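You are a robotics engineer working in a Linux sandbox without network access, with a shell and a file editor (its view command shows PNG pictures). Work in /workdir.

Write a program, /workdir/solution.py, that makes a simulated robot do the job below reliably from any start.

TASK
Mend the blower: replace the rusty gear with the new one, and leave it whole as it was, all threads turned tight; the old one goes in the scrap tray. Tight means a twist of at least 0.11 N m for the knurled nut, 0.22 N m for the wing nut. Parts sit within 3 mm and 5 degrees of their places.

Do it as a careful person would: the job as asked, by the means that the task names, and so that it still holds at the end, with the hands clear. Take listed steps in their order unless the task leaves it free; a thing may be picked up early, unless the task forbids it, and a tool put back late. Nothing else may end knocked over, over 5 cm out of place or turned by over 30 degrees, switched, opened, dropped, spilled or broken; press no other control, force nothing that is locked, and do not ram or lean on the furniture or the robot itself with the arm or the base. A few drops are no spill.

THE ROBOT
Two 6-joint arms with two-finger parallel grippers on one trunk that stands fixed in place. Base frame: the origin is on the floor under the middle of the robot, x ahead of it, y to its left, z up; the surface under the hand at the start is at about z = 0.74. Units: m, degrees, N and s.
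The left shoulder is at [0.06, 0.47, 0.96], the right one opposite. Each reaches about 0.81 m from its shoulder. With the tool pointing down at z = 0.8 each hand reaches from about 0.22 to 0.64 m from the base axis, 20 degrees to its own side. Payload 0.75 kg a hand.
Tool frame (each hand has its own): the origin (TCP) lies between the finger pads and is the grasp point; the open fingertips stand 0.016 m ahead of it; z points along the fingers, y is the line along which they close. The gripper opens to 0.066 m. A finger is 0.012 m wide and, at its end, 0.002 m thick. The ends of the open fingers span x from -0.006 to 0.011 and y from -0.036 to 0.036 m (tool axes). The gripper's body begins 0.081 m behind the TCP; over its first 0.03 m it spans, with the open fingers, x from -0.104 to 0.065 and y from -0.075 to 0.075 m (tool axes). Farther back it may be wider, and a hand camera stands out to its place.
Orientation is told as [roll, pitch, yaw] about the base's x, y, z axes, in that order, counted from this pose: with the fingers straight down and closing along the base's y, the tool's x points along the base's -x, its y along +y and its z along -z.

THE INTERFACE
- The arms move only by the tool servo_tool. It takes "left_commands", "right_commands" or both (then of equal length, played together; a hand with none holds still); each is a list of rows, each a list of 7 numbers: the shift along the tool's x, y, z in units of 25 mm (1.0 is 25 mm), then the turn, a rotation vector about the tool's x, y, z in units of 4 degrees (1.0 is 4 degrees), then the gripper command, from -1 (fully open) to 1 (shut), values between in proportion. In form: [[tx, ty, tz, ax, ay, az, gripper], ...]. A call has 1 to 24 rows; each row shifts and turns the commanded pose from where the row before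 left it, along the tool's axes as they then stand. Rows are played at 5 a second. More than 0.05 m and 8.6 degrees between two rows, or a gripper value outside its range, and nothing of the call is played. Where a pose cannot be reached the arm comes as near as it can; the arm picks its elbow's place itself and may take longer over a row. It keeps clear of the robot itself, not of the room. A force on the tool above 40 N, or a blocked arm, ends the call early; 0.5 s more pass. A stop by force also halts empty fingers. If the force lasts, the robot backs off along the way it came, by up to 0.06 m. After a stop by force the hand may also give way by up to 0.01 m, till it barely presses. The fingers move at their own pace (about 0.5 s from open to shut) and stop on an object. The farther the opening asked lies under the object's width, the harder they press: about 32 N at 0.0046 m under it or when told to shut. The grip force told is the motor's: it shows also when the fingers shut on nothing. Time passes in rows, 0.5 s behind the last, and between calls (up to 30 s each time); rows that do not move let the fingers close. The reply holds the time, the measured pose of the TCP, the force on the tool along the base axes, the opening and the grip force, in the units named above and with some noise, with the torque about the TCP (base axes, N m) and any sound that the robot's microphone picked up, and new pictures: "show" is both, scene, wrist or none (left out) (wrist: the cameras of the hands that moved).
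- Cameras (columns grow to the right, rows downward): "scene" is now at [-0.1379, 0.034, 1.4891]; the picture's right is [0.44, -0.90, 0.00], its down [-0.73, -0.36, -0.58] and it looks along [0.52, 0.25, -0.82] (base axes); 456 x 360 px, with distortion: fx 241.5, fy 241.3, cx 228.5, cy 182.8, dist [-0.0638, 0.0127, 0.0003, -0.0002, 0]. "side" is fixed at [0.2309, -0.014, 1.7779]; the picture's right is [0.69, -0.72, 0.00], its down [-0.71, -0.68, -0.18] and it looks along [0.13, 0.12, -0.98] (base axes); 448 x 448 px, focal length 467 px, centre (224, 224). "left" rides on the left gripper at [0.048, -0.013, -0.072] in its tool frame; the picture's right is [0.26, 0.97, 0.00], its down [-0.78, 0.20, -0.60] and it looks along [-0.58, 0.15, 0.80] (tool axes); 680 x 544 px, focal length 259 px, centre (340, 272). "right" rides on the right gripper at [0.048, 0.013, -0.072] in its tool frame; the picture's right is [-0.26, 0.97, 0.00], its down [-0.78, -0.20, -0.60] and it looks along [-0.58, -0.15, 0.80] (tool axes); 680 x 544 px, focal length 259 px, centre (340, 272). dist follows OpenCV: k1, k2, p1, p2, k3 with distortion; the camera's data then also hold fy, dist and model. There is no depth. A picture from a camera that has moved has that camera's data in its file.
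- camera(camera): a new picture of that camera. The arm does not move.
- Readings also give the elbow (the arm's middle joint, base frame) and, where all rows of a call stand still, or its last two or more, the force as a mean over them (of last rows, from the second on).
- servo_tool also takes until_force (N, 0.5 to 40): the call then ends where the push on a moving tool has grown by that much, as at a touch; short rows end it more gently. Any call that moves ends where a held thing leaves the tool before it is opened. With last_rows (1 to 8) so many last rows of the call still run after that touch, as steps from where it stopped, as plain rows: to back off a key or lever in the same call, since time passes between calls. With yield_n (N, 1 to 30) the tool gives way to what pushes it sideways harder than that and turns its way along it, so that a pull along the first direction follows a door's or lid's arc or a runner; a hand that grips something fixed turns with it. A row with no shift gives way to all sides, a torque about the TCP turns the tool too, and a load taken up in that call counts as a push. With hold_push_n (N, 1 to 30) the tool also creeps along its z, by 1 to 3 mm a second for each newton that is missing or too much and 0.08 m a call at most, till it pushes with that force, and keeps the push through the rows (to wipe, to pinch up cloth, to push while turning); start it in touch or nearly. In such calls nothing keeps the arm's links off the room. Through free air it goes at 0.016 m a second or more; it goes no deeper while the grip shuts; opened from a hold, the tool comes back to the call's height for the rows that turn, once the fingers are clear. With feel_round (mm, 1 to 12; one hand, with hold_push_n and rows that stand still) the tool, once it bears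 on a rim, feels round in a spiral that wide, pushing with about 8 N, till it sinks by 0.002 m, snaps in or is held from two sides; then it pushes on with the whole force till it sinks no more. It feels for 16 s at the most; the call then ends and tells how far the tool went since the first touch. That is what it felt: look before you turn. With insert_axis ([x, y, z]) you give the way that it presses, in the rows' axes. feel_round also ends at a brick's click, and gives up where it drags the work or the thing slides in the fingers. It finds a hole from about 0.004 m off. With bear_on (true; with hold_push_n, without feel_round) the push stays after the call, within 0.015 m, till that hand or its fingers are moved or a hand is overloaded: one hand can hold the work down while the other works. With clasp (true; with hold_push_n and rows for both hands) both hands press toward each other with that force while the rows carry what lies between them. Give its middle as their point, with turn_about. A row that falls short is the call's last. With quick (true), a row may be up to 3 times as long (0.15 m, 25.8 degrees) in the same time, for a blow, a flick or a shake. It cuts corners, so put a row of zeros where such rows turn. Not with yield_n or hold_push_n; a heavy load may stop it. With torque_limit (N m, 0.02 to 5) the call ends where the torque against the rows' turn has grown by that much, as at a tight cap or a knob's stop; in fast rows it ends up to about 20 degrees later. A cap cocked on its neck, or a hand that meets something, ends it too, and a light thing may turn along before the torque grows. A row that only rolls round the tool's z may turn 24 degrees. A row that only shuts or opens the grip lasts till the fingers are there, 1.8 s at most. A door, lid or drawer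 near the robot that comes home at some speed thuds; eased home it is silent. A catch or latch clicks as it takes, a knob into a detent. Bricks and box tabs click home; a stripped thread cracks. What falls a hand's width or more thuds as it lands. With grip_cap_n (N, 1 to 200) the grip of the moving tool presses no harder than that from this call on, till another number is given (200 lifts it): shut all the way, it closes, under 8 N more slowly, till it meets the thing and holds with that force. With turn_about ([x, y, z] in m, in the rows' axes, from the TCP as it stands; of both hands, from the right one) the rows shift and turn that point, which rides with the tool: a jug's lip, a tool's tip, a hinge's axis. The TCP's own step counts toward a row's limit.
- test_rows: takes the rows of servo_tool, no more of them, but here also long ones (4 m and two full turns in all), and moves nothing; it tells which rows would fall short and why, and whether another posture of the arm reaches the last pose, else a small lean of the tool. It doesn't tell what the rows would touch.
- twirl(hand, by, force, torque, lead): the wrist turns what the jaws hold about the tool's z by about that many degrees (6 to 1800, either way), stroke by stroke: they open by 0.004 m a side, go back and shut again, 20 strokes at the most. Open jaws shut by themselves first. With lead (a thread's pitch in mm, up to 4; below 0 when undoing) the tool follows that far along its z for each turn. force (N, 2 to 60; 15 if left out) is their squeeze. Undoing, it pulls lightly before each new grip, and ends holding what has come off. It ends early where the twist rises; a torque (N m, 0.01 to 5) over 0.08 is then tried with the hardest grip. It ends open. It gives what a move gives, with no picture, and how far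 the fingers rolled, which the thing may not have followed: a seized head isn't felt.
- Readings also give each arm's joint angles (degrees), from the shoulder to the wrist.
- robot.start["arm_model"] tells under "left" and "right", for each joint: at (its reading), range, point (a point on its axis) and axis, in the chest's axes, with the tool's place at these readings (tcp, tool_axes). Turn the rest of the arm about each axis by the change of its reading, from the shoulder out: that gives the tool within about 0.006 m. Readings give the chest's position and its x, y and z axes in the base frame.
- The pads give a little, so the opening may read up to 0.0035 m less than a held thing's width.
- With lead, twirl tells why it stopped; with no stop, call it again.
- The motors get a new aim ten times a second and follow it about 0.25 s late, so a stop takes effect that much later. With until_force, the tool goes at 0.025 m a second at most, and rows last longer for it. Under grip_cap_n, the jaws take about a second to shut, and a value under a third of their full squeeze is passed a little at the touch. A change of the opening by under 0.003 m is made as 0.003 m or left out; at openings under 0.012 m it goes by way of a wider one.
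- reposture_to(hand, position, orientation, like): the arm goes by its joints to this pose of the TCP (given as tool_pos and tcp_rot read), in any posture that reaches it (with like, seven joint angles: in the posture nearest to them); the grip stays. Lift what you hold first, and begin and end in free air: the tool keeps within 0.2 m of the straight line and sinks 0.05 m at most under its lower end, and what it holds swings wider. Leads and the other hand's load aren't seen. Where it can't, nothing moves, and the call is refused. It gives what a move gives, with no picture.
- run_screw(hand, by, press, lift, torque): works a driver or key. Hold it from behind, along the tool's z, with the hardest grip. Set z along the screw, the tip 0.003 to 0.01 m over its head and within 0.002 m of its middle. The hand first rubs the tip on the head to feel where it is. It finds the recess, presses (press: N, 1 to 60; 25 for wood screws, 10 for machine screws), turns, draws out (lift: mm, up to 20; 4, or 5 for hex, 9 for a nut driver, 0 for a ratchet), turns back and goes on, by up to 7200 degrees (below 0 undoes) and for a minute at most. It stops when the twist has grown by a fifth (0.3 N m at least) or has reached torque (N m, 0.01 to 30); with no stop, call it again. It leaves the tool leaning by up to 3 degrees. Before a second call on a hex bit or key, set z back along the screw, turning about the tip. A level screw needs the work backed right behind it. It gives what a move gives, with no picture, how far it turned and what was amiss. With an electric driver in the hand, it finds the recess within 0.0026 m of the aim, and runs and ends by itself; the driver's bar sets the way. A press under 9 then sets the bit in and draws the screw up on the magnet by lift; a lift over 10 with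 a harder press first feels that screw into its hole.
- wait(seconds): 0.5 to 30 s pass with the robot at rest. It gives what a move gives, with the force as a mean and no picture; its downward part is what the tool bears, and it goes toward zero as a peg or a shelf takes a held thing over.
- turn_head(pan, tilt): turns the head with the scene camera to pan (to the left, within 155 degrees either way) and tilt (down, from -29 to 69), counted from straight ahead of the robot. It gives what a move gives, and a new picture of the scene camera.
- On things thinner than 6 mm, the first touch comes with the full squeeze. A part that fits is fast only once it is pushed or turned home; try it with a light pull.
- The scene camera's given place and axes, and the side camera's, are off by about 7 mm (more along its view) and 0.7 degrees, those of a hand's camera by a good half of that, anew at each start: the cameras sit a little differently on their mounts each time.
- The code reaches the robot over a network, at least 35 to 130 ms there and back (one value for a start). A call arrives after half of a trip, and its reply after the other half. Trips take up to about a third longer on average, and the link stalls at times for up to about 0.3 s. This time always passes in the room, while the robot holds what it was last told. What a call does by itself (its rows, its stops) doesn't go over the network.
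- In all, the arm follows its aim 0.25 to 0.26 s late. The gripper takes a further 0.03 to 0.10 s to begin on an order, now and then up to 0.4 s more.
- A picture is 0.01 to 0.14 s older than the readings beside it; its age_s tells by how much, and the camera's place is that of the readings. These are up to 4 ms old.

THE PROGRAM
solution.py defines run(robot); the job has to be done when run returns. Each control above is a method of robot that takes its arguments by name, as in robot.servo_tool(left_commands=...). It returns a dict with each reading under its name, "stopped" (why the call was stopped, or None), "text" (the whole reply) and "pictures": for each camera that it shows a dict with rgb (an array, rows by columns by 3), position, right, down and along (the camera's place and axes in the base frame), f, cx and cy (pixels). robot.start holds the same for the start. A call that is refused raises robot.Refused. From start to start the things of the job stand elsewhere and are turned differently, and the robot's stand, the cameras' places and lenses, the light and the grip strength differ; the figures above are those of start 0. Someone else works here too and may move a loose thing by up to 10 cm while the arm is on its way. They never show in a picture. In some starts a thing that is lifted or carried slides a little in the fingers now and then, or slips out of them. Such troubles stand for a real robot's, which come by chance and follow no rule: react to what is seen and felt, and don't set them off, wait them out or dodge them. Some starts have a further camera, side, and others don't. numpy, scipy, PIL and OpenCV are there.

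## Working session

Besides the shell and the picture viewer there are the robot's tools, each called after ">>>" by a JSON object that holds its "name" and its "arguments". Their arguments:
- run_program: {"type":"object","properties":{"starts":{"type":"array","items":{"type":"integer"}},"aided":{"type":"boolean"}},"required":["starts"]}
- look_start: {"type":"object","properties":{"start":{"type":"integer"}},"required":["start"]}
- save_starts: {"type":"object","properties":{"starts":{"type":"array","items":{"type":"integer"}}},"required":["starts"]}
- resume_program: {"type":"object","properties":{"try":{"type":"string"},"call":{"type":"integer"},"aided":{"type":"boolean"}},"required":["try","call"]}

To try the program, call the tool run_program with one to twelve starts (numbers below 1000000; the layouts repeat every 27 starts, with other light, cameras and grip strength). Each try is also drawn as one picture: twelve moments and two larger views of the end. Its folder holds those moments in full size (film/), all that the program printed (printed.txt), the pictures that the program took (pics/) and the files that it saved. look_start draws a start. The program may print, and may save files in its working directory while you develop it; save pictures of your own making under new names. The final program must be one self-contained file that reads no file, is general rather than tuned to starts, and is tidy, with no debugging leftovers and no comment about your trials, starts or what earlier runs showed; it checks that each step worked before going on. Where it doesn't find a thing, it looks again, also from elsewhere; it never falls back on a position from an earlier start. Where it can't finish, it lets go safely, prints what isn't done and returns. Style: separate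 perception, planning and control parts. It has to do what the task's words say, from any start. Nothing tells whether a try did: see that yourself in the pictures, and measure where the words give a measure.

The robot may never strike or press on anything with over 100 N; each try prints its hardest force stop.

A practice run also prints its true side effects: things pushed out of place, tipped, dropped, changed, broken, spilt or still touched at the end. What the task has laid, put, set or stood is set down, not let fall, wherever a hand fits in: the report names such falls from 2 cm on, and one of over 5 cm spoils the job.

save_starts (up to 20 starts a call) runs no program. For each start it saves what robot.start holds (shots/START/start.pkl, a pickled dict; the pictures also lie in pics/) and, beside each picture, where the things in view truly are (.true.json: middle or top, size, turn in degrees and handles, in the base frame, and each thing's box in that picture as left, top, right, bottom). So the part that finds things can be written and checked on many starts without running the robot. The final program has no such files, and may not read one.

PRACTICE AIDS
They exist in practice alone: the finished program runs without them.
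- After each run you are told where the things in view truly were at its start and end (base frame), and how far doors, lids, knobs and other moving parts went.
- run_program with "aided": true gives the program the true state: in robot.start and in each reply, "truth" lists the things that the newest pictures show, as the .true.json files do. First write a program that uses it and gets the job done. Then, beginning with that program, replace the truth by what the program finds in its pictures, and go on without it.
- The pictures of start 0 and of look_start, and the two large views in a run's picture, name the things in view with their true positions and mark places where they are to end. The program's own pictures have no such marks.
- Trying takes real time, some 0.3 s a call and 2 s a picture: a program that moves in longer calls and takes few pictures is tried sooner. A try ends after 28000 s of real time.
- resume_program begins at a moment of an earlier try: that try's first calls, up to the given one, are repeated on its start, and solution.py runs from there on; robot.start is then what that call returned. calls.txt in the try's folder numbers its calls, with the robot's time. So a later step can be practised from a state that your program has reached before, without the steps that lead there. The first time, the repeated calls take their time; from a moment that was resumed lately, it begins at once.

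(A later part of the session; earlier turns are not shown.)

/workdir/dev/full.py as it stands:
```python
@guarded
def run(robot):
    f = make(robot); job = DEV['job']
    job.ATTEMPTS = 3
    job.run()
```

```bash
cd /workdir; sed -n 296,325p runs/048_start10/printed.txt | cut -c1-170; echo ....; sed -n 395,452p runs/048_start10/printed.txt | grep -v "housing doubt 0.1"| cut -c1-170;  echo ....; sed -n 495,520p runs/048_start7/printed.txt | cut -c1-170
```

```text
    lift True tool [ 0.2 -0.3 93. ] sw 96 lean 0.4 op 14.8 push -17.4 Tz -0.01
    lift True tool [ -0.4  -0.5 142.4] sw 95 lean 0.9 op 14.8 push -11.2 Tz 0.02
 park right [call 568 t 685]
   #86 rusty gear (held) sup 0.76 len 265 col 0.73 d [ 0.1  0.2 -0.3] [ 0.5 -0.9 -0.1] at [ -0.7  -1.6 162.6] yaw -0.9 tilt 0.8
   #88 rusty gear (held) sup 0.82 len 284 col 0.46 d [ 0. -0.  0.] [ 0.1 -0.1 -0. ] at [205.4  35.5  18.9] yaw -29.5 tilt 0.4
    lower False n=6 miss [-0.6  1.2 -0.3  0. ] tool [209.   35.1  36.7] sw 92 lean 0.5 op 14.8 push 5.9 Tz 0.03
   #89 rusty gear sup 0.67 len 262 col 0.43 d [-0.1 -0.3  0.7] [ 0.  -0.  -0.1] at [208.7  35.    0.8] yaw -30.1 tilt 0.0
Done: take off the rusty gear.
SAVED s08 call 584 t 701.1
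 find new gear [call 584 t 701]
   #90 new gear sup 0.51 len 127 col 0.81 d [10.2 13.2  3.4] [-0.  -0.   3.7] at [-179.3 -194.2    3. ] yaw 123.8 tilt 0.0
 grasp new gear [call 589 t 710]
   #91 new gear sup 0.73 len 268 col 0.82 d [ 0.   1.1 -3.7] [0.  0.  0.2] at [-180.3 -194.8   -0.7] yaw 124.0 tilt 0.0
    lower True n=5 miss [-0.1  0.3 -0.6 -0.1] tool [-180.  -194.6   40.4] sw 87 lean 0.6 op 30.0 push 1.0 Tz 0.04
   #92 new gear sup 0.78 len 314 col 0.79 d [-0.1  0.2  0.3] [-0.1 -0.  -0.1] at [-180.4 -195.1   -0.4] yaw 123.8 tilt 0.1
    lower True n=2 miss [-0.1 -0.1  0.3 -0.1] tool [-180.5 -195.    35.8] sw 87 lean 0.7 op 30.0 push 1.5 Tz 0.08
    settle True n=0 miss [-0.1 -0.1  0.3 -0.1] tool [-180.5 -195.    35.8] sw 87 lean 0.7 op 30.0 push 1.5 Tz 0.08
   [601] stopped in row 1 (left hand): the force on the tool passed its limit at 40 N (the readings are from after the  []
    grip 14.8 sq 33.2
   #93 new gear (held) sup 0.94 len 327 col 0.80 d [-0.3  0.3  0.1] [-0.4  0.4  0.9] at [-179.5 -195.8   14.8] yaw 124.6 tilt 0.8
 put_on new gear 0.0 [call 603 t 722]
   #94 housing doubt 0.1 sup 0.85 len 1111 [-0.3  0.1 -0.5] [-0.   0.   0.1] cpu 0.1
   #94 new gear (held) sup 0.80 len 276 col 0.74 d [-0.1 -0.2  0.1] [-0.2  0.2  0.1] at [  2.8  -1.7 115.5] yaw 90.1 tilt 0.5
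   #95 housing doubt 0.1 sup 0.84 len 1116 [ 0.2 -0.   0.2] [ 0. -0.  0.] cpu 0.0
   #95 new gear (held) sup 0.83 len 286 col 0.74 d [-0.  -0.   0.1] [0.1 0.1 0.1] at [  2.6  -1.  101.8] yaw 90.2 tilt 0.4
 pass_gate 93.0 [call 610 t 731]
    lower True n=2 miss [-0.6 -0.5 -0.6  0.2] tool [ -0.2   0.5 133.2] sw 95 lean 0.5 op 14.8 push -0.7 Tz -0.06
   #96 housing doubt 0.1 sup 0.84 len 1147 [-0.1  0.1  0.3] [ 0.  0. -0.] cpu 0.0
   #96 new gear (held) sup 0.79 len 274 col 0.75 d [ 0.1  0.  -0.2] [-0.2 -0.4 -0.1] at [-0.1  0.3 96.1] yaw 89.7 tilt 0.3
    settle True n=1 miss [-0.2 -0.   0.9 -0.2] tool [  0.3   0.2 132. ] sw 96 lean 0.4 op 14.8 push -1.4 Tz -0.01
....
   #119 gear bridge (held) sup 0.92 len 775 col 0.83 d [ 0. -0. -0.] [-0.1 -0.  -0. ] at [ -8.    0.5 121.2] yaw -0.1 tilt 0.3
    settle False n=8 miss [-0.   0.5 -1.3  0.1] tool [ -8.3   0.2 139.3] sw -85 lean 0.2 op 37.4 push -13.3 Tz -0.08
   #120 gear bridge (held) sup 0.90 len 750 col 0.84 d [ 0.  0. -0.] [0. 0. 0.] at [ -7.4   0.3 122.3] yaw -0.0 tilt 0.3
    settle False n=8 miss [ 0.2 -0.2  0.3  0.2] tool [ -8.8  -0.3 137.8] sw -86 lean 0.4 op 37.4 push -4.0 Tz -0.03
    lower False n=3 miss [-0.4  0.4 -3.9 -0. ] tool [ -8.5   0.4 134.9] sw -85 lean 0.2 op 37.4 push 4.1 Tz 0.01
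   #121 gear bridge (held) sup 0.93 len 767 col 0.83 d [-0.1 -0.   0.1] [-0.1  0.2 -0. ] at [ -8.    0.5 117.9] yaw 0.0 tilt 0.1
    lift True tool [ -9.2  -1.6 138.9] sw -85 lean 0.6 op 37.4 push -12.7 Tz -0.03
    lower True n=2 miss [ 0.1 -0.6  0.7  0.2] tool [ -9.1  -0.3 137.3] sw -85 lean 0.4 op 37.4 push -2.2 Tz -0.01
   #122 gear bridge (held) sup 0.92 len 766 col 0.82 d [-0. -0.  0.] [-0.3  0.3 -0. ] at [ -8.6  -0.3 120.4] yaw -0.2 tilt 0.7
    settle False n=8 miss [ 0.1 -0.6  0.6 -0.2] tool [ -9.1  -0.3 137.3] sw -85 lean 0.6 op 37.4 push -4.8 Tz -0.02
   #123 gear bridge (held) sup 0.91 len 753 col 0.83 d [ 0.  0. -0.] [ 0.1 -0.  -0. ] at [ -8.2  -0.3 120.3] yaw 0.2 tilt 0.7
    lower False n=5 miss [-0.8  0.2 -3.4 -0.1] tool [ -9.2   1.3 134.3] sw -85 lean 0.2 op 37.4 push 6.7 Tz 0.03
   #124 gear bridge (held) sup 0.92 len 761 col 0.83 d [-0.1  0.   0. ] [0.1 0.1 0.1] at [ -8.9   1.3 117.7] yaw 0.1 tilt 0.2
    lift True tool [ -9.2   2.1 140.7] sw -85 lean 0.1 op 37.4 push -14.6 Tz -0.05
    lower True n=2 miss [-1.1  1.2 -0.2  0.1] tool [ -8.1   1.4 138.1] sw -85 lean 0.1 op 37.4 push -2.1 Tz -0.01
   #125 gear bridge (held) sup 0.93 len 788 col 0.81 d [ 0.1  0.  -0.1] [-0. -0. -0.] at [ -7.4   1.3 120.8] yaw -0.1 tilt 0.3
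    settle True n=1 miss [-0.1 -0.2  1.2 -0.2] tool [ -8.9   0.1 136.8] sw -85 lean 0.6 op 37.4 push -4.7 Tz -0.04
   #126 gear bridge (held) sup 0.94 len 784 col 0.82 d [-0.  -0.   0.1] [ 0.  0. -0.] at [ -8.1   0.3 119.9] yaw 0.2 tilt 0.5
    lower False n=3 miss [-1.4 -0.9 -3.9 -0.3] tool [-10.6   0.5 134.9] sw -85 lean 0.6 op 37.4 push 4.3 Tz 0.09
   #127 gear bridge (held) sup 0.90 len 724 col 0.82 d [-0.  -0.   0.1] [0.  0.1 0. ] at [ -9.9   0.3 117.9] yaw 0.3 tilt 0.7
    lift True tool [-12.3  -0.  139.7] sw -86 lean 0.7 op 37.4 push -13.1 Tz 0.01
    lower True n=1 miss [-1.7  0.3 -0.4 -0. ] tool [ -9.2   1.7 138.3] sw -85 lean 0.3 op 37.4 push -2.8 Tz -0.06
   #128 gear bridge (held) sup 0.92 len 781 col 0.83 d [ 0.   0.1 -0.1] [ 0.1 -0.1 -0. ] at [ -9.    1.8 121.3] yaw -0.0 tilt 0.4
    settle False n=8 miss [1.4 0.3 0.8 0.2] tool [ -7.6  -0.8 137.3] sw -85 lean 1.2 op 37.4 push -3.2 Tz -0.02
   #129 gear bridge (held) sup 0.90 len 722 col 0.82 d [ 0.  -0.  -0.1] [-0.3  0.   0. ] at [ -6.9  -1.  120.2] yaw -0.2 tilt 1.4
    settle True n=5 miss [ 0.   0.1  0.8 -0.1] tool [ -8.5   0.2 137.2] sw -85 lean 0.9 op 37.4 push -5.1 Tz -0.04
   #130 gear bridge (held) sup 0.91 len 757 col 0.82 d [-0.  -0.   0.1] [-0.2  0.  -0. ] at [ -7.9  -0.1 120.1] yaw 0.1 tilt 1.3
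    lower False n=6 miss [-1.4  0.9 -2.2  0.1] tool [ -8.2   1.2 133.2] sw -85 lean 0.7 op 37.8 push 4.7 Tz 0.11
   #131 gear bridge (held) sup 0.90 len 726 col 0.81 d [-0.2 -0.  -0.1] [ 0.1  2.2 -0. ] at [ -7.6   0.9 116.2] yaw -0.2 tilt 2.8
    lift True tool [ -8.   1. 140.] sw -85 lean 0.4 op 37.4 push -13.1 Tz 0.00
    lower True n=1 miss [-2.5  0.5 -0.3 -0.1] tool [ -9.3   2.5 138.4] sw -85 lean 0.3 op 37.4 push -2.6 Tz 0.01
   #132 gear bridge (held) sup 0.90 len 754 col 0.81 d [-0.1  0.   0. ] [-0.2  0.8  0. ] at [ -9.1   2.8 121.7] yaw 0.1 tilt 3.3
    settle False n=8 miss [-0.3 -1.6  0.7 -0.1] tool [ -9.8  -0.2 137.4] sw -85 lean 1.3 op 37.4 push -3.2 Tz 0.00
   #133 gear bridge (held) sup 0.88 len 694 col 0.81 d [ 0.  -0.  -0.1] [-0.1 -0.   0. ] at [ -9.3  -0.9 120.1] yaw 0.1 tilt 3.8
    settle True n=5 miss [ 0.  -0.2  1.  -0.1] tool [ -8.6   0.1 137.1] sw -85 lean 1.2 op 37.4 push -2.9 Tz 0.01
   #134 gear bridge (held) sup 0.91 len 729 col 0.80 d [ 0.  0. -0.] [ 0.2 -0.  -0.1] at [ -8.1  -0.1 119.8] yaw 0.1 tilt 3.5
    lower False n=4 miss [-0.9  0.  -1.9 -0. ] tool [ -8.2   1.3 133.1] sw -85 lean 0.9 op 37.4 push 4.1 Tz 0.02
   #135 gear bridge (held) sup 0.91 len 729 col 0.81 d [-0.1  0.   0. ] [0.1 0.1 0. ] at [ -8.    1.3 116. ] yaw 0.0 tilt 3.6
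    lift True tool [ -8.8   1.2 140.1] sw -85 lean 0.6 op 37.4 push -15.0 Tz 0.00
Trouble: the gear bridge does not go onto its pins.
SAVED t03 call 862 t 958.0
 recover [call 862 t 958]
....
    lower True n=3 miss [-0.6 -1.   0.1 -0. ] tool [-86.7   0.2 127. ] sw 169 lean 2.0 op 17.4 push 1.0 Tz 0.02
   #148 housing doubt 0.1 sup 0.91 len 825 [ 0.3 -0.2 -0.3] [ 0.  -0.1 -0.1] cpu 0.0
   #148 inner wing nut (held) sup 0.84 len 389 col 0.74 d [ 0.  -0.  -0.1] [-0.1  0.   0.1] at [-87.4   0.6 107.1] yaw -137.3 tilt 0.4
    settle False n=8 miss [ 1.  -0.9  2.3  0.1] tool [-86.4  -1.2 124.9] sw 169 lean 2.0 op 17.4 push -6.6 Tz 0.02
   #149 housing doubt 0.1 sup 0.92 len 821 [-0.   0.1  0.4] [ 0.  0. -0.] cpu 0.0
   #149 inner wing nut (held) sup 0.82 len 382 col 0.74 d [ 0.  0. -0.] [ 0.  0. -0.] at [-86.8  -1.1 104.4] yaw -137.5 tilt 0.1
    settle True n=6 miss [ 0.2 -0.2 -1.2  0.1] tool [-85.7  -0.4 128.5] sw 169 lean 2.1 op 17.4 push -7.6 Tz -0.01
   #150 housing doubt 0.1 sup 0.93 len 864 [-0.4  0.1 -0.1] [0.  0.1 0. ] cpu 0.0
   #150 inner wing nut (held) sup 0.85 len 388 col 0.75 d [-0. -0.  0.] [-0.2  0.  -0. ] at [-85.9  -0.2 108.3] yaw -137.5 tilt 0.4
    lower False n=5 miss [-0.2  0.3  0.1 -0.1] tool [-85.3  -0.1 121.1] sw 169 lean 2.1 op 16.9 push 5.0 Tz 0.01
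    lift True tool [-85.2   0.8 128.1] sw -170 lean 1.7 op 2.9 push -7.8 Tz -0.04
Trouble: the inner wing nut slipped out of the fingers.
SAVED t02 call 1007 t 1235.7
 recover [call 1007 t 1236]
 find_fallen inner wing nut [call 1009 t 1238]
   #151 housing doubt 0.1 sup 0.90 len 1136 [0.3 0.  0.1] [ 0.1 -0.  -0.1] cpu 0.1
   #151 inner wing nut sup 0.85 len 421 col 0.74 d [-0.  -0.1 -0.1] [ 1.  -0.2  0.4] at [-86.1   0.  100.9] yaw -115.6 tilt 1.0
 screw_down inner wing nut [call 1012 t 1241]
   #152 housing doubt 0.1 sup 0.93 len 1481 [0.5 0.8 0.3] [ 0.1 -0.1  0.1] cpu 0.1
   #152 inner wing nut sup 0.86 len 441 col 0.81 d [ 0.2  0.1 -0.6] [-0.1  0.  -0.4] at [-86.   -0.2 100.3] yaw -116.0 tilt 0.9
   #153 housing doubt 0.1 sup 0.93 len 1286 [-0.3 -0.2 -0. ] [ 0.   0.  -0.1] cpu 0.0
   #153 inner wing nut sup 0.82 len 394 col 0.81 d [ 0.  -0.1 -0.3] [ 0.  -0.   0.2] at [-86.1   0.  100.3] yaw -115.8 tilt 0.1
    settle True n=0 miss [-0.5 -1.2 -1.   0. ] tool [-87.2   0.4 127.4] sw 9 lean 0.0 op 26.0 push 1.0 Tz -0.01
  unwound 2070 tool [-87.   -0.3 126.9] sw -170 lean 0.2 op 26.2 push -2.2 Tz 0.08 z 100.0
   #154 housing doubt 0.1 sup 0.88 len 559 [-0.1 -0.1 -0.2] [ 0.  -0.  -0.2] cpu 0.0
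   #154 inner wing nut sup 0.83 len 398 col 0.82 d [-0.1 -0.  -0.4] [ 0.  -0.  -2.1] at [-85.9  -0.1  99.6] yaw 112.9 tilt 0.0
```

```bash
cd /workdir; wc -l src/* dev/h.py dev/full.py; cat tools/mk.sh; cat src/00_head.py src/10_shape.py src/15_parts.py
```

```text
  107 src/00_head.py
  128 src/10_shape.py
  128 src/15_parts.py
  230 src/20_percept.py
  141 src/30_kin.py
  209 src/35_world.py
  135 src/40_plan.py
  212 src/50_control.py
  381 src/55_skills.py
  140 src/57_nuts.py
   96 src/60_job.py
  116 dev/h.py
    5 dev/full.py
 2028 total
#!/bin/bash
cd /workdir; cat src/*.py "$@" > solution.py; python -c "import ast;ast.parse(open('solution.py').read())"; wc -l solution.py
"""Mend the forge blower: strip it down, swap the rusty gear for the new one and build it up again.

Lengths are in millimetres and angles in degrees; a pose is a 4 x 4 matrix.
The parts of this file: geometry, shapes, perception, planning, control, and the job itself.
"""
import math
from collections import namedtuple
from functools import partial

import cv2
import numpy as np
from scipy.ndimage import distance_transform_edt
from scipy.spatial import ConvexHull
from scipy.spatial.transform import Rotation


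# ======================================================================================
# Geometry
# ======================================================================================

UP = np.array([0.0, 0.0, 1.0])
TOOL_DOWN = np.diag([-1.0, 1.0, -1.0])


def pose(position=(0, 0, 0), rotation=None):
    out = np.eye(4)
    out[:3, 3] = position
    if rotation is not None:
        out[:3, :3] = rotation
    return out


def turn(vector):
    return Rotation.from_rotvec(np.asarray(vector, float), degrees=True).as_matrix()


def turn_vector(rotation):
    return Rotation.from_matrix(rotation[:3, :3]).as_rotvec(degrees=True)


def upright(x, y, z, yaw=0.0):
    return pose((x, y, z), turn((0, 0, yaw)))


def inverse(frame):
    return pose(-frame[:3, :3].T @ frame[:3, 3], frame[:3, :3].T)


def apply(frame, points):
    return np.asarray(points, float) @ frame[:3, :3].T + frame[:3, 3]


def nudged(frame, step):
    """The frame shifted by step[:3] and turned about its own origin by step[3:], in its parent's axes."""
    return pose(frame[:3, 3] + step[:3], turn(step[3:]) @ frame[:3, :3])


def difference(frame, reference):
    """The step that nudges the reference into the frame."""
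    return np.r_[frame[:3, 3] - reference[:3, 3], turn_vector(frame[:3, :3] @ reference[:3, :3].T)]


def yaw_of(frame):
    return math.degrees(math.atan2(frame[1, 0] - frame[0, 1], frame[0, 0] + frame[1, 1]))


def tool_at(position, heading):
    """The pose of a tool that points straight down."""
    return pose(position, turn((0, 0, heading)) @ TOOL_DOWN)


def heading_of(tool):
    return yaw_of(tool[:3, :3] @ TOOL_DOWN)


def raised(frame, height):
    return pose(frame[:3, 3] + UP * height, frame[:3, :3])


def tilt_of(frame):
    return math.degrees(math.acos(np.clip(frame[2, 2], -1, 1)))


def wrap(angle, period=360.0):
    return (angle + period / 2) % period - period / 2


def unit(vectors):
    vectors = np.asarray(vectors, float)
    return vectors / np.maximum(np.linalg.norm(vectors, axis=-1, keepdims=True), 1e-12)


def norm(vector):
    return float(np.linalg.norm(vector))


def ring(radius, count, centre=(0, 0), start=0.0):
    angles = np.radians(start + np.arange(count) * 360.0 / count)
    return np.c_[np.cos(angles), np.sin(angles)] * radius + centre


def rectangle(x0, x1, y0, y1):
    return np.array([[x0, y0], [x1, y0], [x1, y1], [x0, y1]], float)


def at_height(outline, z):
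    return np.c_[outline, np.full(len(outline), float(z))]


# ======================================================================================
# Shapes
# ======================================================================================

# How each material looks beside the wooden table top: the shift of its hue, as log(red / green) and
# log(blue / green), how far that may stray, and its least and greatest relative brightness.
TABLE_HUE = (0.15, -0.29)
MATERIALS = {
    'table': (0.0, 0.0, 0.08, 0.3, 1.6), 'green': (-0.39, 0.13, 0.12, 0.15, 1.4),
    'label': (0.03, -0.34, 0.13, 0.4, 1.8), 'bolt': (-0.10, 0.21, 0.13, 0.15, 2.0),
    'steel': (-0.14, 0.26, 0.10, 0.15, 2.5), 'iron': (-0.15, 0.29, 0.10, 0.05, 1.0),
    'brass': (0.05, -0.46, 0.17, 0.15, 2.8), 'rust': (0.13, 0.08, 0.12, 0.15, 1.2),
    'handle': (0.27, -0.2, 0.15, 0.2, 1.8), 'red': (0.75, 0.3, 0.25, 0.2, 1.6),
    'paper': (-0.11, 0.18, 0.07, 1.3, 4.0), 'finger': (-0.15, 0.26, 0.12, 0.01, 0.45),
    'mirror': (-0.08, 0.06, 1.0, 0.15, 1.3), 'hole': (0.0, 0.0, 9.0, 0.01, 9.0), 'unknown': (0.0, 0.0, 9.0, 0.01, 9.0),
}
MATERIAL = {name: index for index, name in enumerate(MATERIALS)}
LOOKS = np.array(list(MATERIALS.values()))


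class Shape:
    """A rigid body: convex solids, which hide things, and the edges that show in a picture."""

    def __init__(self):
        self.solids, self.cones = [], []
        self.corners, self.points, self.steps = np.zeros((3, 0, 3))

    def solid(self, corners, material):
        corners = np.asarray(corners, float)
        planes = np.unique(ConvexHull(corners).equations.round(6), axis=0)
        centre = corners.mean(axis=0)
        radius = np.linalg.norm(corners - centre, axis=1).max()
        self.solids.append((planes, MATERIAL[material], centre, radius))
        if material != 'unknown':
            self.corners = np.vstack([self.corners, corners])

    def line(self, start, end, spacing=1.2):
        start, end = np.asarray(start, float), np.asarray(end, float)
        count = max(1, int(norm(end - start) / spacing + 0.37))
        step = (end - start) / count
        self.points = np.vstack([self.points, start + np.outer(np.arange(count) + 0.5, step)])
        self.steps = np.vstack([self.steps, np.tile(step, (count, 1))])

    def loop(self, corners, spacing=1.2):
        for start, end in zip(corners, np.roll(corners, -1, axis=0)):
            self.line(start, end, spacing)

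    def circle(self, radius, z, centre=(0, 0)):
        count = 180 if radius > 40 else 72 if radius > 7 else 24
        self.points = np.vstack([self.points, at_height(ring(radius, count, centre), z)])
        self.steps = np.vstack([self.steps, at_height(ring(radius * 2 * math.pi / count, count, start=90), 0)])

    def prism(self, outline, z0, z1, material, edges=True, spacing=1.2):
        low, high = at_height(outline, z0), at_height(outline, z1)
        self.solid(np.vstack([low, high]), material)
        if edges:
            self.loop(high, spacing)
        if edges and z1 - z0 > 1:
            self.loop(low, spacing)
            for start, end in zip(low, high):
                self.line(start, end, spacing)

    def lathe(self, profile, material, centre=(0, 0), edges=True):
        """A body of revolution about a vertical axis; the profile lists (radius, z) from the bottom up."""
        for (r0, z0), (r1, z1) in zip(profile, profile[1:]):
            if z1 > z0:
                sides = 48 if r0 > 40 else 24 if r0 > 7 else 12
                self.solid(np.vstack([at_height(ring(r0, sides, centre), z0),
                                      at_height(ring(r1, sides, centre), z1)]), material)
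                if edges:
                    self.cones.append((*centre, r0, z0, r1, z1))
        for radius, z in profile if edges else ():
            self.circle(radius, z, centre)

    def hole(self, radius, z, centre=(0, 0), material='hole'):
        """A round patch on a level face: the mouth of a hole, or a face that looks unlike the body's sides."""
        lift = 0.05 if material == 'hole' else 0.02
        self.prism(ring(radius, 24, centre), z - 0.1, z + lift, material, edges=False)
        self.circle(radius, z, centre)

    def cog(self, teeth, z0, z1, material, module=1.5):
        root, tip = module * (teeth / 2 - 1.25), module * (teeth / 2 + 1)
        tooth = np.array([[root - 0.1, -0.97 * module], [tip, -0.36 * module], [tip, 0.36 * module], [root - 0.1, 0.97 * module]])
        self.lathe([(root, z0), (root, z1)], material, edges=False)
        outline = []
        for angle in np.arange(teeth) * 360 / teeth:
            outline.extend(turned := tooth @ turn((0, 0, angle))[:2, :2].T)
            self.prism(turned, z0, z1, material, edges=False)
        self.loop(at_height(outline, z1), 1.5)

    def edges(self, eye):
        """Points on the edges and the steps along them, with the outlines of the cones as seen from the eye."""
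        points, steps = [self.points], [self.steps]
        for x, y, r0, z0, r1, z1 in self.cones:
            radius = r0 + (r1 - r0) * (eye[2] - z0) / (z1 - z0)
            spread = math.acos(np.clip(radius / max(math.hypot(eye[0] - x, eye[1] - y), 1e-6), -1, 1))
            count = max(1, int((z1 - z0) / 1.2 + 0.37))
            for side in (-spread, spread):
                angle = math.atan2(eye[1] - y, eye[0] - x) + side
                out = np.array([math.cos(angle), math.sin(angle)])
                step = np.r_[out * (r1 - r0), z1 - z0] / count
                points.append(np.r_[out * r0 + (x, y), z0] + np.outer(np.arange(count) + 0.5, step))
                steps.append(np.tile(step * (0.05 < spread < math.pi - 0.05), (count, 1)))
        return np.vstack(points), np.vstack(steps)


def cast(bodies, eye, directions):
    """Follows rays into (shape, pose) bodies; gives the distance, material and normal of each first hit."""
    distance = np.full(len(directions), np.inf)
    material = np.full(len(directions), MATERIAL['table'])
    normal = np.tile(UP, (len(directions), 1))
    for shape, frame in bodies:
        origin, rays = apply(inverse(frame), eye), directions @ frame[:3, :3]
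        for planes, kind, centre, radius in shape.solids:
            offset = centre - origin
            near = np.flatnonzero(offset @ offset - (rays @ offset) ** 2 < radius ** 2)
            if not len(near):
                continue
            slope = rays[near] @ planes[:, :3].T
            crossing = -(planes[:, :3] @ origin + planes[:, 3]) / np.where(np.abs(slope) < 1e-9, 1e-9, slope)
            entries = np.where(slope <= -1e-9, crossing, -np.inf)
            enter, leave = entries.max(axis=1), np.where(slope > -1e-9, crossing, np.inf).min(axis=1)
            hit = (enter < leave) & (enter > 0) & (enter < distance[near])
            distance[near[hit]], material[near[hit]] = enter[hit], kind
            normal[near[hit]] = planes[entries[hit].argmax(axis=1), :3] @ frame[:3, :3].T
    return distance, material, normal


TABLE_TOP = 740.0
POST_X, GEAR_X, FAN_X, STUD_XS, BRIDGE_X = -40.0, 0.5, 39.5, (-86.0, 70.0), -8.0
HANDLE_TOP, POST_TOP, SQUARE_TOP, HUB_TOP, STUD_TOP, PIN_TOP = 178.0, 140.2, 129.6, 118.0, 104.0, 93.0
THREAD_PITCH = 1.25


def finger_outline(opening, length=1.0):
    """The tapering ends of both fingers in the tool's frame; length is the share of the taper to model."""
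    shape = Shape()
    for side in (-1, 1):
        mirror, apart = np.array([1, side, 1]), np.array([0, opening / 2, 0])
        tip = (at_height(rectangle(-2.0, 7.9, 0.0, 1.9), FINGERTIP) + apart) * mirror
        root = (np.array([[-19.7, 4.8, -35], [18.4, 5.9, -35], [18.4, 23.4, -35], [-19.7, 23.4, -35]]) + apart) * mirror
        root = tip + (root - tip) * length
        rest = [(x, y, z) for x, z in ((24, -38), (24, -64), (-30, -64), (-21, -38)) for y in (5, 28)]
        shape.solid(np.vstack([tip, root]), 'finger')
        shape.solid(np.vstack([root, (rest + apart) * mirror]), 'unknown')
        shape.loop(tip, 1.0)
        for start, end in zip(tip[::2], root[::2]):
            shape.line(start, start + 0.8 * (end - start), 1.0)
    return shape


def finger_screen(side):
    """What one finger hides, with a small margin, from its inner face outward."""
    shape, mirror = Shape(), np.array([1, side, 1])
    waist = [(-21, 4.3, -35), (19, 5.2, -35), (19.5, 24.5, -35), (-21, 24.5, -35)]
    root = [(x, y, z) for x, z in ((24, -45), (24, -56), (19.5, -62), (19.5, -80), (-30, -60), (-30, -80))
            for y in (5.5, 27)]
    shape.solid(np.vstack([at_height(rectangle(-2.4, 8.3, -0.2, 2.2), FINGERTIP + 0.3), waist]) * mirror, 'unknown')
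    shape.solid(np.vstack([waist, root]) * mirror, 'unknown')
    return shape


def housing_shape():
    shape = Shape()
    shape.lathe([(97, 0), (101, 4), (101, 22), (106, 22), (106, 28), (101, 28), (101, 46), (97, 50)], 'green')
    for centre in ring(88, 8, start=22):
        shape.prism(ring(4.6, 6, centre, 30), 50, 53, 'bolt')
    shape.prism(rectangle(-35, 35, -72, -48), 50, 50.3, 'label')
    shape.solid([(x, 60 + y, 26 + z) for x in (40, 146) for y, z in ring(25, 12)], 'green')
    for x in STUD_XS:
        shape.lathe([(8, 50), (8, 86)], 'iron', (x, 0))
    for x, top in [(POST_X, POST_TOP), (GEAR_X, PIN_TOP), (FAN_X, PIN_TOP)] + [(x, STUD_TOP) for x in STUD_XS]:
        shape.lathe([(4, 50), (4, top - 1), (3, top)], 'mirror', (x, 0), False)
        shape.hole(3, top, (x, 0), 'steel')
    shape.lathe([(8.5, 50), (8.5, 62)], 'unknown', (POST_X, 0), False)
    shape.lathe([(14, 52), (14, 60)], 'unknown', (FAN_X, 0), False)
    return shape


def gear_shape(material):
    shape = Shape()
    shape.cog(36, 0, 8, material)
    shape.lathe([(12, 8), (12, 18)], 'unknown', edges=False)
    shape.lathe([(7.8, 18), (7.8, 33)], material)
    shape.hole(4.3, 33)
    return shape


def wheel_shape():
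    shape = Shape()
    shape.cog(40, 0, 8, 'iron')
    shape.lathe([(12, 8), (12, 56)], 'iron')
    shape.prism(rectangle(-7.85, 7.85, -7.85, 7.85), 56, 67.6, 'steel')
    shape.hole(4.7, 67.6)
    return shape


def bridge_shape():
    shape = Shape()
    shape.prism(rectangle(-92, 92, -19, 19), 0, 8, 'green')
    for x in (POST_X, GEAR_X, FAN_X, *STUD_XS):
        shape.hole(12.55 if x == POST_X else 4.55, 8, (x - BRIDGE_X, 0))
    return shape


def wing_nut_shape():
    shape = Shape()
    shape.lathe([(9.4, 0), (7.85, 11.7)], 'mirror')
    shape.hole(7.85, 11.7, material='steel')
    shape.hole(4.35, 11.7)
    ear = np.array([(7.5, 11.2), (13, 22.6), (17.7, 24.2), (21.8, 21.5), (22.4, 16.4), (17.8, 8), (8, 2)])
    for side in (-1, 1):
        faces = np.array([[(side * x, y, z) for x, z in ear] for y in (-1.8, 1.8)])
        shape.solid(faces.reshape(-1, 3), 'mirror')
        shape.solid(faces[:, :5].reshape(-1, 3) * (1, 0.97, 1) + (0, 0, 0.1), 'steel')
        for face in faces:
            for start, end in zip(face, face[1:]):
                shape.line(start, end)
    return shape


def crank_shape():
    shape = Shape()
    shape.prism(rectangle(-15.8, 15.8, -15.8, 15.8), 0, 11.6, 'iron')
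    shape.prism(rectangle(-8.9, 8.9, -8.9, 8.9), 11.5, 11.65, 'hole')
    shape.prism(rectangle(15.8, 88, -7.85, 7.85), 0, 8, 'iron')
    shape.lathe([(7.8, 8), (11.5, 38), (10.5, 54), (6, 58)], 'handle', (78.5, 0))
    return shape


def knurled_nut_shape():
    shape = Shape()
    shape.lathe([(13.6, 0), (15, 3.4), (15, 13), (13.3, 17)], 'brass')
    return shape


def tray_shape():
    shape = Shape()
    shape.prism(rectangle(-70, 70, -50, 50), 0, TRAY_FLOOR, 'red')
    for wall in ((-70, -67, -50, 50), (67, 70, -50, 50), (-70, 70, -50, -47), (-70, 70, 47, 50)):
        shape.prism(rectangle(*wall), TRAY_FLOOR, 28, 'red', edges=False)
    shape.loop(at_height(rectangle(-70, 70, -50, 50), 28), 2.5)
    return shape


def backdrop_shape():
    shape = Shape()
    shape.prism(rectangle(-600, 600, -600, 600), 200, 210, 'hole', edges=False)
    return shape


FINGERTIP, FULL_OPENING, TRAY_FLOOR = 16.0, 66.0, 4.0
FINGER_SCREENS = {side: finger_screen(side) for side in (-1, 1)}
HOUSING, BACKDROP = housing_shape(), backdrop_shape()
```

```bash
cd /workdir; cat src/20_percept.py
```

```text
# ======================================================================================
# Perception
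# ======================================================================================

def tones_of(colours):
    """The two hue figures and the log brightness of colours."""
    logs = np.log(np.asarray(colours, np.float32) + 6.0)
    brightness = np.log(np.mean(colours, axis=-1) + 1.0)
    return np.stack([logs[..., 0] - logs[..., 1], logs[..., 2] - logs[..., 1], brightness], axis=-1)


def table_tones(rgb):
    """How the table top looks in this picture; all other colours are judged against it."""
    tones = tones_of(cv2.blur(rgb, (5, 5))[::5, ::5]).reshape(-1, 3)
    tones, middle = tones[tones[:, 2] > math.log(35)], np.r_[TABLE_HUE, math.log(100)]
    for radius in (0.14, 0.11, 0.08, 0.06, 0.05):
        near = np.linalg.norm(tones[:, :2] - middle[:2], axis=1) < radius
        if near.sum() > 60:
            middle = np.median(tones[near], axis=0)
    return middle


class Picture:
    """A picture with its lens; points are given in the camera's frame (right, down, along)."""

    def __init__(self, data):
        self.rgb = np.asarray(data['rgb'])[..., :3].astype(np.float32)
        self.focal = np.array([data['f'], data.get('fy', data['f'])], float)
        self.centre = np.array([data['cx'], data['cy']], float) - 0.5
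        self.radial = np.asarray(data.get('dist', np.zeros(5)), float)[:2]
        axes = Rotation.from_matrix(np.array([data['right'], data['down'], data['along']], float).T)
        self.told = pose(np.asarray(data['position'], float) * 1000, axes.as_matrix())
        self.table, self.maps, self.blanked = table_tones(self.rgb), {}, False

    def project(self, points):
        flat = points[..., :2] / np.maximum(points[..., 2:], 1e-3)
        if self.radial.any():
            square = np.minimum((flat ** 2).sum(axis=-1, keepdims=True), 2.5)
            flat = flat * (1 + self.radial[0] * square + self.radial[1] * square ** 2)
        return flat * self.focal + self.centre

    def rays(self, pixels):
        seen = flat = (np.asarray(pixels, float) - self.centre) / self.focal
        for _ in range(6 if self.radial.any() else 0):
            square = (flat ** 2).sum(axis=-1, keepdims=True)
            flat = seen / (1 + self.radial[0] * square + self.radial[1] * square ** 2)
        return unit(np.concatenate([flat, np.ones_like(flat[..., :1])], axis=-1))

    def inside(self, pixels, margin=0):
        height, width = self.rgb.shape[:2]
        return ((pixels >= margin) & (pixels <= np.array([width, height]) - 1 - margin)).all(axis=-1)

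    def sample(self, pixels, image=None):
        """Values of the image at a two-dimensional array of pixels."""
        pixels = pixels.astype(np.float32)
        return cv2.remap(self.rgb if image is None else image, pixels[..., 0], pixels[..., 1],
                         cv2.INTER_LINEAR, borderMode=cv2.BORDER_REPLICATE)

    def likeness(self, colours, material):
        """From 0 to 1: how well colours suit a material."""
        look, tones = LOOKS[material], tones_of(colours) - self.table
        stray = ((tones[..., :2] - look[..., :2]) ** 2).sum(axis=-1) / look[..., 2] ** 2
        excess = tones[..., 2] - np.clip(tones[..., 2], np.log(look[..., 3]), np.log(look[..., 4]))
        return np.exp(-0.5 * (stray + (excess / 0.2) ** 2))

    def blank(self, bodies):
        """Leaves out of later matches what these bodies cover."""
        height, width = self.rgb.shape[:2]
        grid = np.stack(np.meshgrid(np.arange(2, width, 5), np.arange(2, height, 5)), axis=-1)
        covered = np.isfinite(cast(bodies, np.zeros(3), self.rays(grid.reshape(-1, 2)))[0])
        covered = cv2.dilate(covered.reshape(grid.shape[:2]).astype(np.uint8), np.ones((3, 3)))
        self.blanked, self.maps = cv2.resize(covered, (width, height), interpolation=cv2.INTER_NEAREST) > 0, {}

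    def shows(self, material, points, beyond=0.15):
        """The likeness to a material at the places where points appear; beyond, where they do not."""
        if material not in self.maps:
            likeness = self.likeness(cv2.GaussianBlur(self.rgb, (0, 0), 0.8), material)
            self.maps[material] = np.where(self.blanked, beyond, likeness)
        pixels = self.project(points)
        inside = self.inside(pixels) & (points[..., 2] > 5)
        column, row = np.moveaxis((pixels * inside[..., None]).round().astype(int), -1, 0)
        return np.where(inside, self.maps[material][row, column], beyond)


EDGE_VARIANCE = 6.0
Edges = namedtuple('Edges', 'index points pixels normals weights sides')
Fit = namedtuple('Fit', 'pose information support length')


def visible_edges(picture, shape, frame, others):
    """The edges of a shape that should show clearly, with the materials to both sides of each."""
    eye = np.zeros(3)
    points, steps = shape.edges(inverse(frame)[:3, 3])
    ahead = apply(frame, points)
    pixels = picture.project(ahead)
    along = picture.project(apply(frame, points + steps / 2)) - picture.project(apply(frame, points - steps / 2))
    length = np.linalg.norm(along, axis=1)
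    index = np.flatnonzero((ahead[:, 2] > 10) & picture.inside(pixels, 4) & (length > 0.15))
    bodies = [(shape, frame)] + list(others)
    distance = cast(bodies, eye, unit(ahead[index]))[0]
    index = index[distance > np.linalg.norm(ahead[index], axis=1) - 0.6]
    normals = unit(along[index])[:, ::-1] * (1, -1)
    across = pixels[index, None] + normals[:, None] * np.array([-3.0, -1.0, 1.0, 3.0])[:, None]
    _, material, facing = cast(bodies, eye, picture.rays(across.reshape(-1, 2)))
    material, facing = material.reshape(-1, 4), facing.reshape(-1, 4, 3)
    change = np.where(material[:, 1:] != material[:, :-1], 1.0,
                      0.4 * ((facing[:, 1:] * facing[:, :-1]).sum(axis=2) < 0.8))
    weights = change[:, 1] * (1 - 0.7 * change[:, 0]) * (1 - 0.7 * change[:, 2]) * np.minimum(length[index], 4)
    weights[(material == MATERIAL['unknown']).any(axis=1)] = 0
    keep = weights > 0
    index = index[keep]
    return Edges(index, points[index], pixels[index], normals[keep], weights[keep], material[keep, 1:3])


def find_edges(picture, edges, pixels, span):
    """Searches across each edge for the colour step that suits it; gives its offset and a confidence."""
    reach = int(2 * span) + 6
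    offsets = np.arange(-reach, reach + 1) * 0.5
    line = pixels[:, None] + edges.normals[:, None] * offsets[:, None]
    aside = (edges.normals[:, ::-1] * (0.8, -0.8))[:, None]
    profile = (picture.sample(line - aside) + picture.sample(line) + picture.sample(line + aside)) / 3
    slope = cv2.filter2D(profile, -1, np.array([[-0.5, -1, -0.9, 0, 0.9, 1, 0.5]], np.float32) / 4.4)
    strength = np.linalg.norm(slope, axis=2)
    middle, before, after = strength[:, 5:-5], strength[:, 4:-6], strength[:, 6:-4]
    low, high = profile[:, 1:-9], profile[:, 9:-1]
    suits = (picture.likeness(low, edges.sides[:, :1]) + 0.1) * (picture.likeness(high, edges.sides[:, 1:]) + 0.1)
    contrast = middle / (4 + 0.06 * (low + high).mean(axis=2))
    score = ((middle >= before) & (middle > after)) * suits * contrast ** 2 / (0.3 + contrast ** 2)
    best = (score * np.sqrt(contrast) * np.exp(-0.7 * (offsets[5:-5] / span) ** 2)).argmax(axis=1)
    pick = np.arange(len(best)), best
    bend = np.minimum(before[pick] + after[pick] - 2 * middle[pick], -1e-6)
    fine = np.clip(0.5 * (before[pick] - after[pick]) / bend, -0.5, 0.5)
    return offsets[5:-5][best] + 0.5 * fine, np.minimum(score[pick], 1.0)


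def edge_slopes(picture, edges, frame):
    """How far each edge moves across itself in the picture for each component of a nudge."""
    ahead = apply(frame, edges.points)
    flat = edges.normals * picture.focal
    shift = np.c_[flat, -(flat * ahead[:, :2]).sum(axis=1) / ahead[:, 2]] / ahead[:, 2:]
    return np.c_[shift, np.radians(np.cross(ahead - frame[:3, 3], shift))]


def fit_shape(picture, shape, frame, prior, others=(), riders=(), spans=(6, 4, 2.5, 2), centre=None):
    """Moves a shape (its pose in the camera's frame) until its edges lie on those of the picture.

    prior is the 6 x 6 information on a nudge away from centre. others hide it, as do riders, which move with it.
    """
    centre = frame if centre is None else centre
    information, support, length, edges, seen_at = np.zeros((6, 6)), 0.0, 0.0, None, None
    for span in spans:
        if edges is None or np.abs(picture.project(apply(frame, edges.points)) - edges.pixels).max() > 1.5:
            edges = visible_edges(picture, shape, frame, list(others) + [(s, frame @ f) for s, f in riders])
        if len(edges.index) < 8:
            return Fit(frame, np.zeros((6, 6)), 0.0, 0.0)
        seen_at = picture.project(apply(frame, edges.points))
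        offsets, confidence = find_edges(picture, edges, seen_at, span)
        for scale in np.array([0.6, 0.4, 0.3, 0.22, 0.22]) * span:
            miss = offsets - ((picture.project(apply(frame, edges.points)) - seen_at) * edges.normals).sum(axis=1)
            weights = edges.weights * confidence / (1 + (miss / scale) ** 2) ** 2 / EDGE_VARIANCE
            slopes = edge_slopes(picture, edges, frame)
            information = slopes.T @ (slopes * weights[:, None])
            pull = slopes.T @ (weights * miss) - prior @ difference(frame, centre)
            frame = nudged(frame, np.linalg.solve(information + prior * (1 + scale ** 2), pull))
        length = float((edges.weights * (confidence > 0.15) * (np.abs(miss) < 0.9)).sum())
        support = length / edges.weights.sum()
    return Fit(frame, information, support, length)


def spread(shift, angle, axes=np.eye(3)):
    """The information of independent errors along and about the given axes."""
    sigma = np.r_[np.broadcast_to(shift, 3), np.broadcast_to(angle, 3)]
    both = np.kron(np.eye(2), axes[:3, :3])
    return both @ np.diag(sigma ** -2.0) @ both.T


def stencil(picture, bodies, others, cells=40):
    """Points on the bodies and just round them, each with a material and a weight for or against it."""
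    corners = np.vstack([apply(frame, shape.corners) for shape, frame in bodies])
    pixels = picture.project(corners[corners[:, 2] > 5]) if (corners[:, 2] > 5).any() else np.zeros((1, 2))
    low, high = np.clip([pixels.min(axis=0), pixels.max(axis=0)], 0, picture.rgb.shape[1::-1])
    step = max(math.sqrt(np.prod(high - low)) / cells, 0.7)
    grid = np.stack(np.meshgrid(*[np.arange(a - 3 * step, b + 3 * step, step) for a, b in zip(low, high)]), axis=-1)
    rays = picture.rays(grid.reshape(-1, 2))
    distance, material, _ = cast(bodies, np.zeros(3), rays)
    own = np.isfinite(distance)
    if not own.any():
        return np.zeros((0, 3)), np.zeros(0, int), np.zeros(0)
    gap, nearest = distance_transform_edt(~own.reshape(grid.shape[:2]), return_indices=True)
    nearest = np.ravel_multi_index(nearest, grid.shape[:2]).ravel()
    distance, material = distance[nearest], material[nearest]
    cover, covering, _ = cast(others, np.zeros(3), rays)
    keep = (gap.ravel() < 3.1) & (cover > distance) & (LOOKS[material, 2] < 1) & (own | (covering != material))
    keep &= picture.inside(grid.reshape(-1, 2))
    weights = np.zeros(len(rays))
    for kind in np.unique(material[keep & own]):
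        group = keep & own & (material == kind)
        weights[group] = group.sum() ** -0.5
    weights /= max(weights.sum(), 1e-9)
    weights[keep & ~own] = -0.8 / max((keep & ~own).sum(), 1)
    return rays[keep] * distance[keep, None], material[keep], weights[keep]


def best_match(picture, bodies, others, frames, shifts, cells=40):
    """Tries the bodies (placed in each frame) at all shifts; gives the best score, up to 1, and its frame."""
    def scores(points, material, weights, offsets):
        return sum(picture.shows(kind, points[material == kind] + offsets[:, None]) @ weights[material == kind]
                   for kind in np.unique(material))

    best = (-1.0, frames[0])
    for frame in frames:
        sample = stencil(picture, [(shape, frame @ place) for shape, place in bodies], others, cells)
        if len(sample[0]) < 20:
            continue
        tried = shifts
        if len(shifts) > 300:
            some = np.arange(0, len(sample[0]), 7)
            tried = shifts[np.argsort(-scores(*(column[some] for column in sample), shifts))[:150]]
        values = scores(*sample, tried)
        if values.max() > best[0]:
            best = (float(values.max()), pose(frame[:3, 3] + tried[values.argmax()], frame[:3, :3]))
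    return best


def lattice(reach, step):
    """Points at regular steps within the given reach along each axis."""
    axes = [np.arange(-(extent // step), extent // step + 1) * step for extent in reach]
    return np.stack(np.meshgrid(*axes), axis=-1).reshape(-1, len(reach))
```

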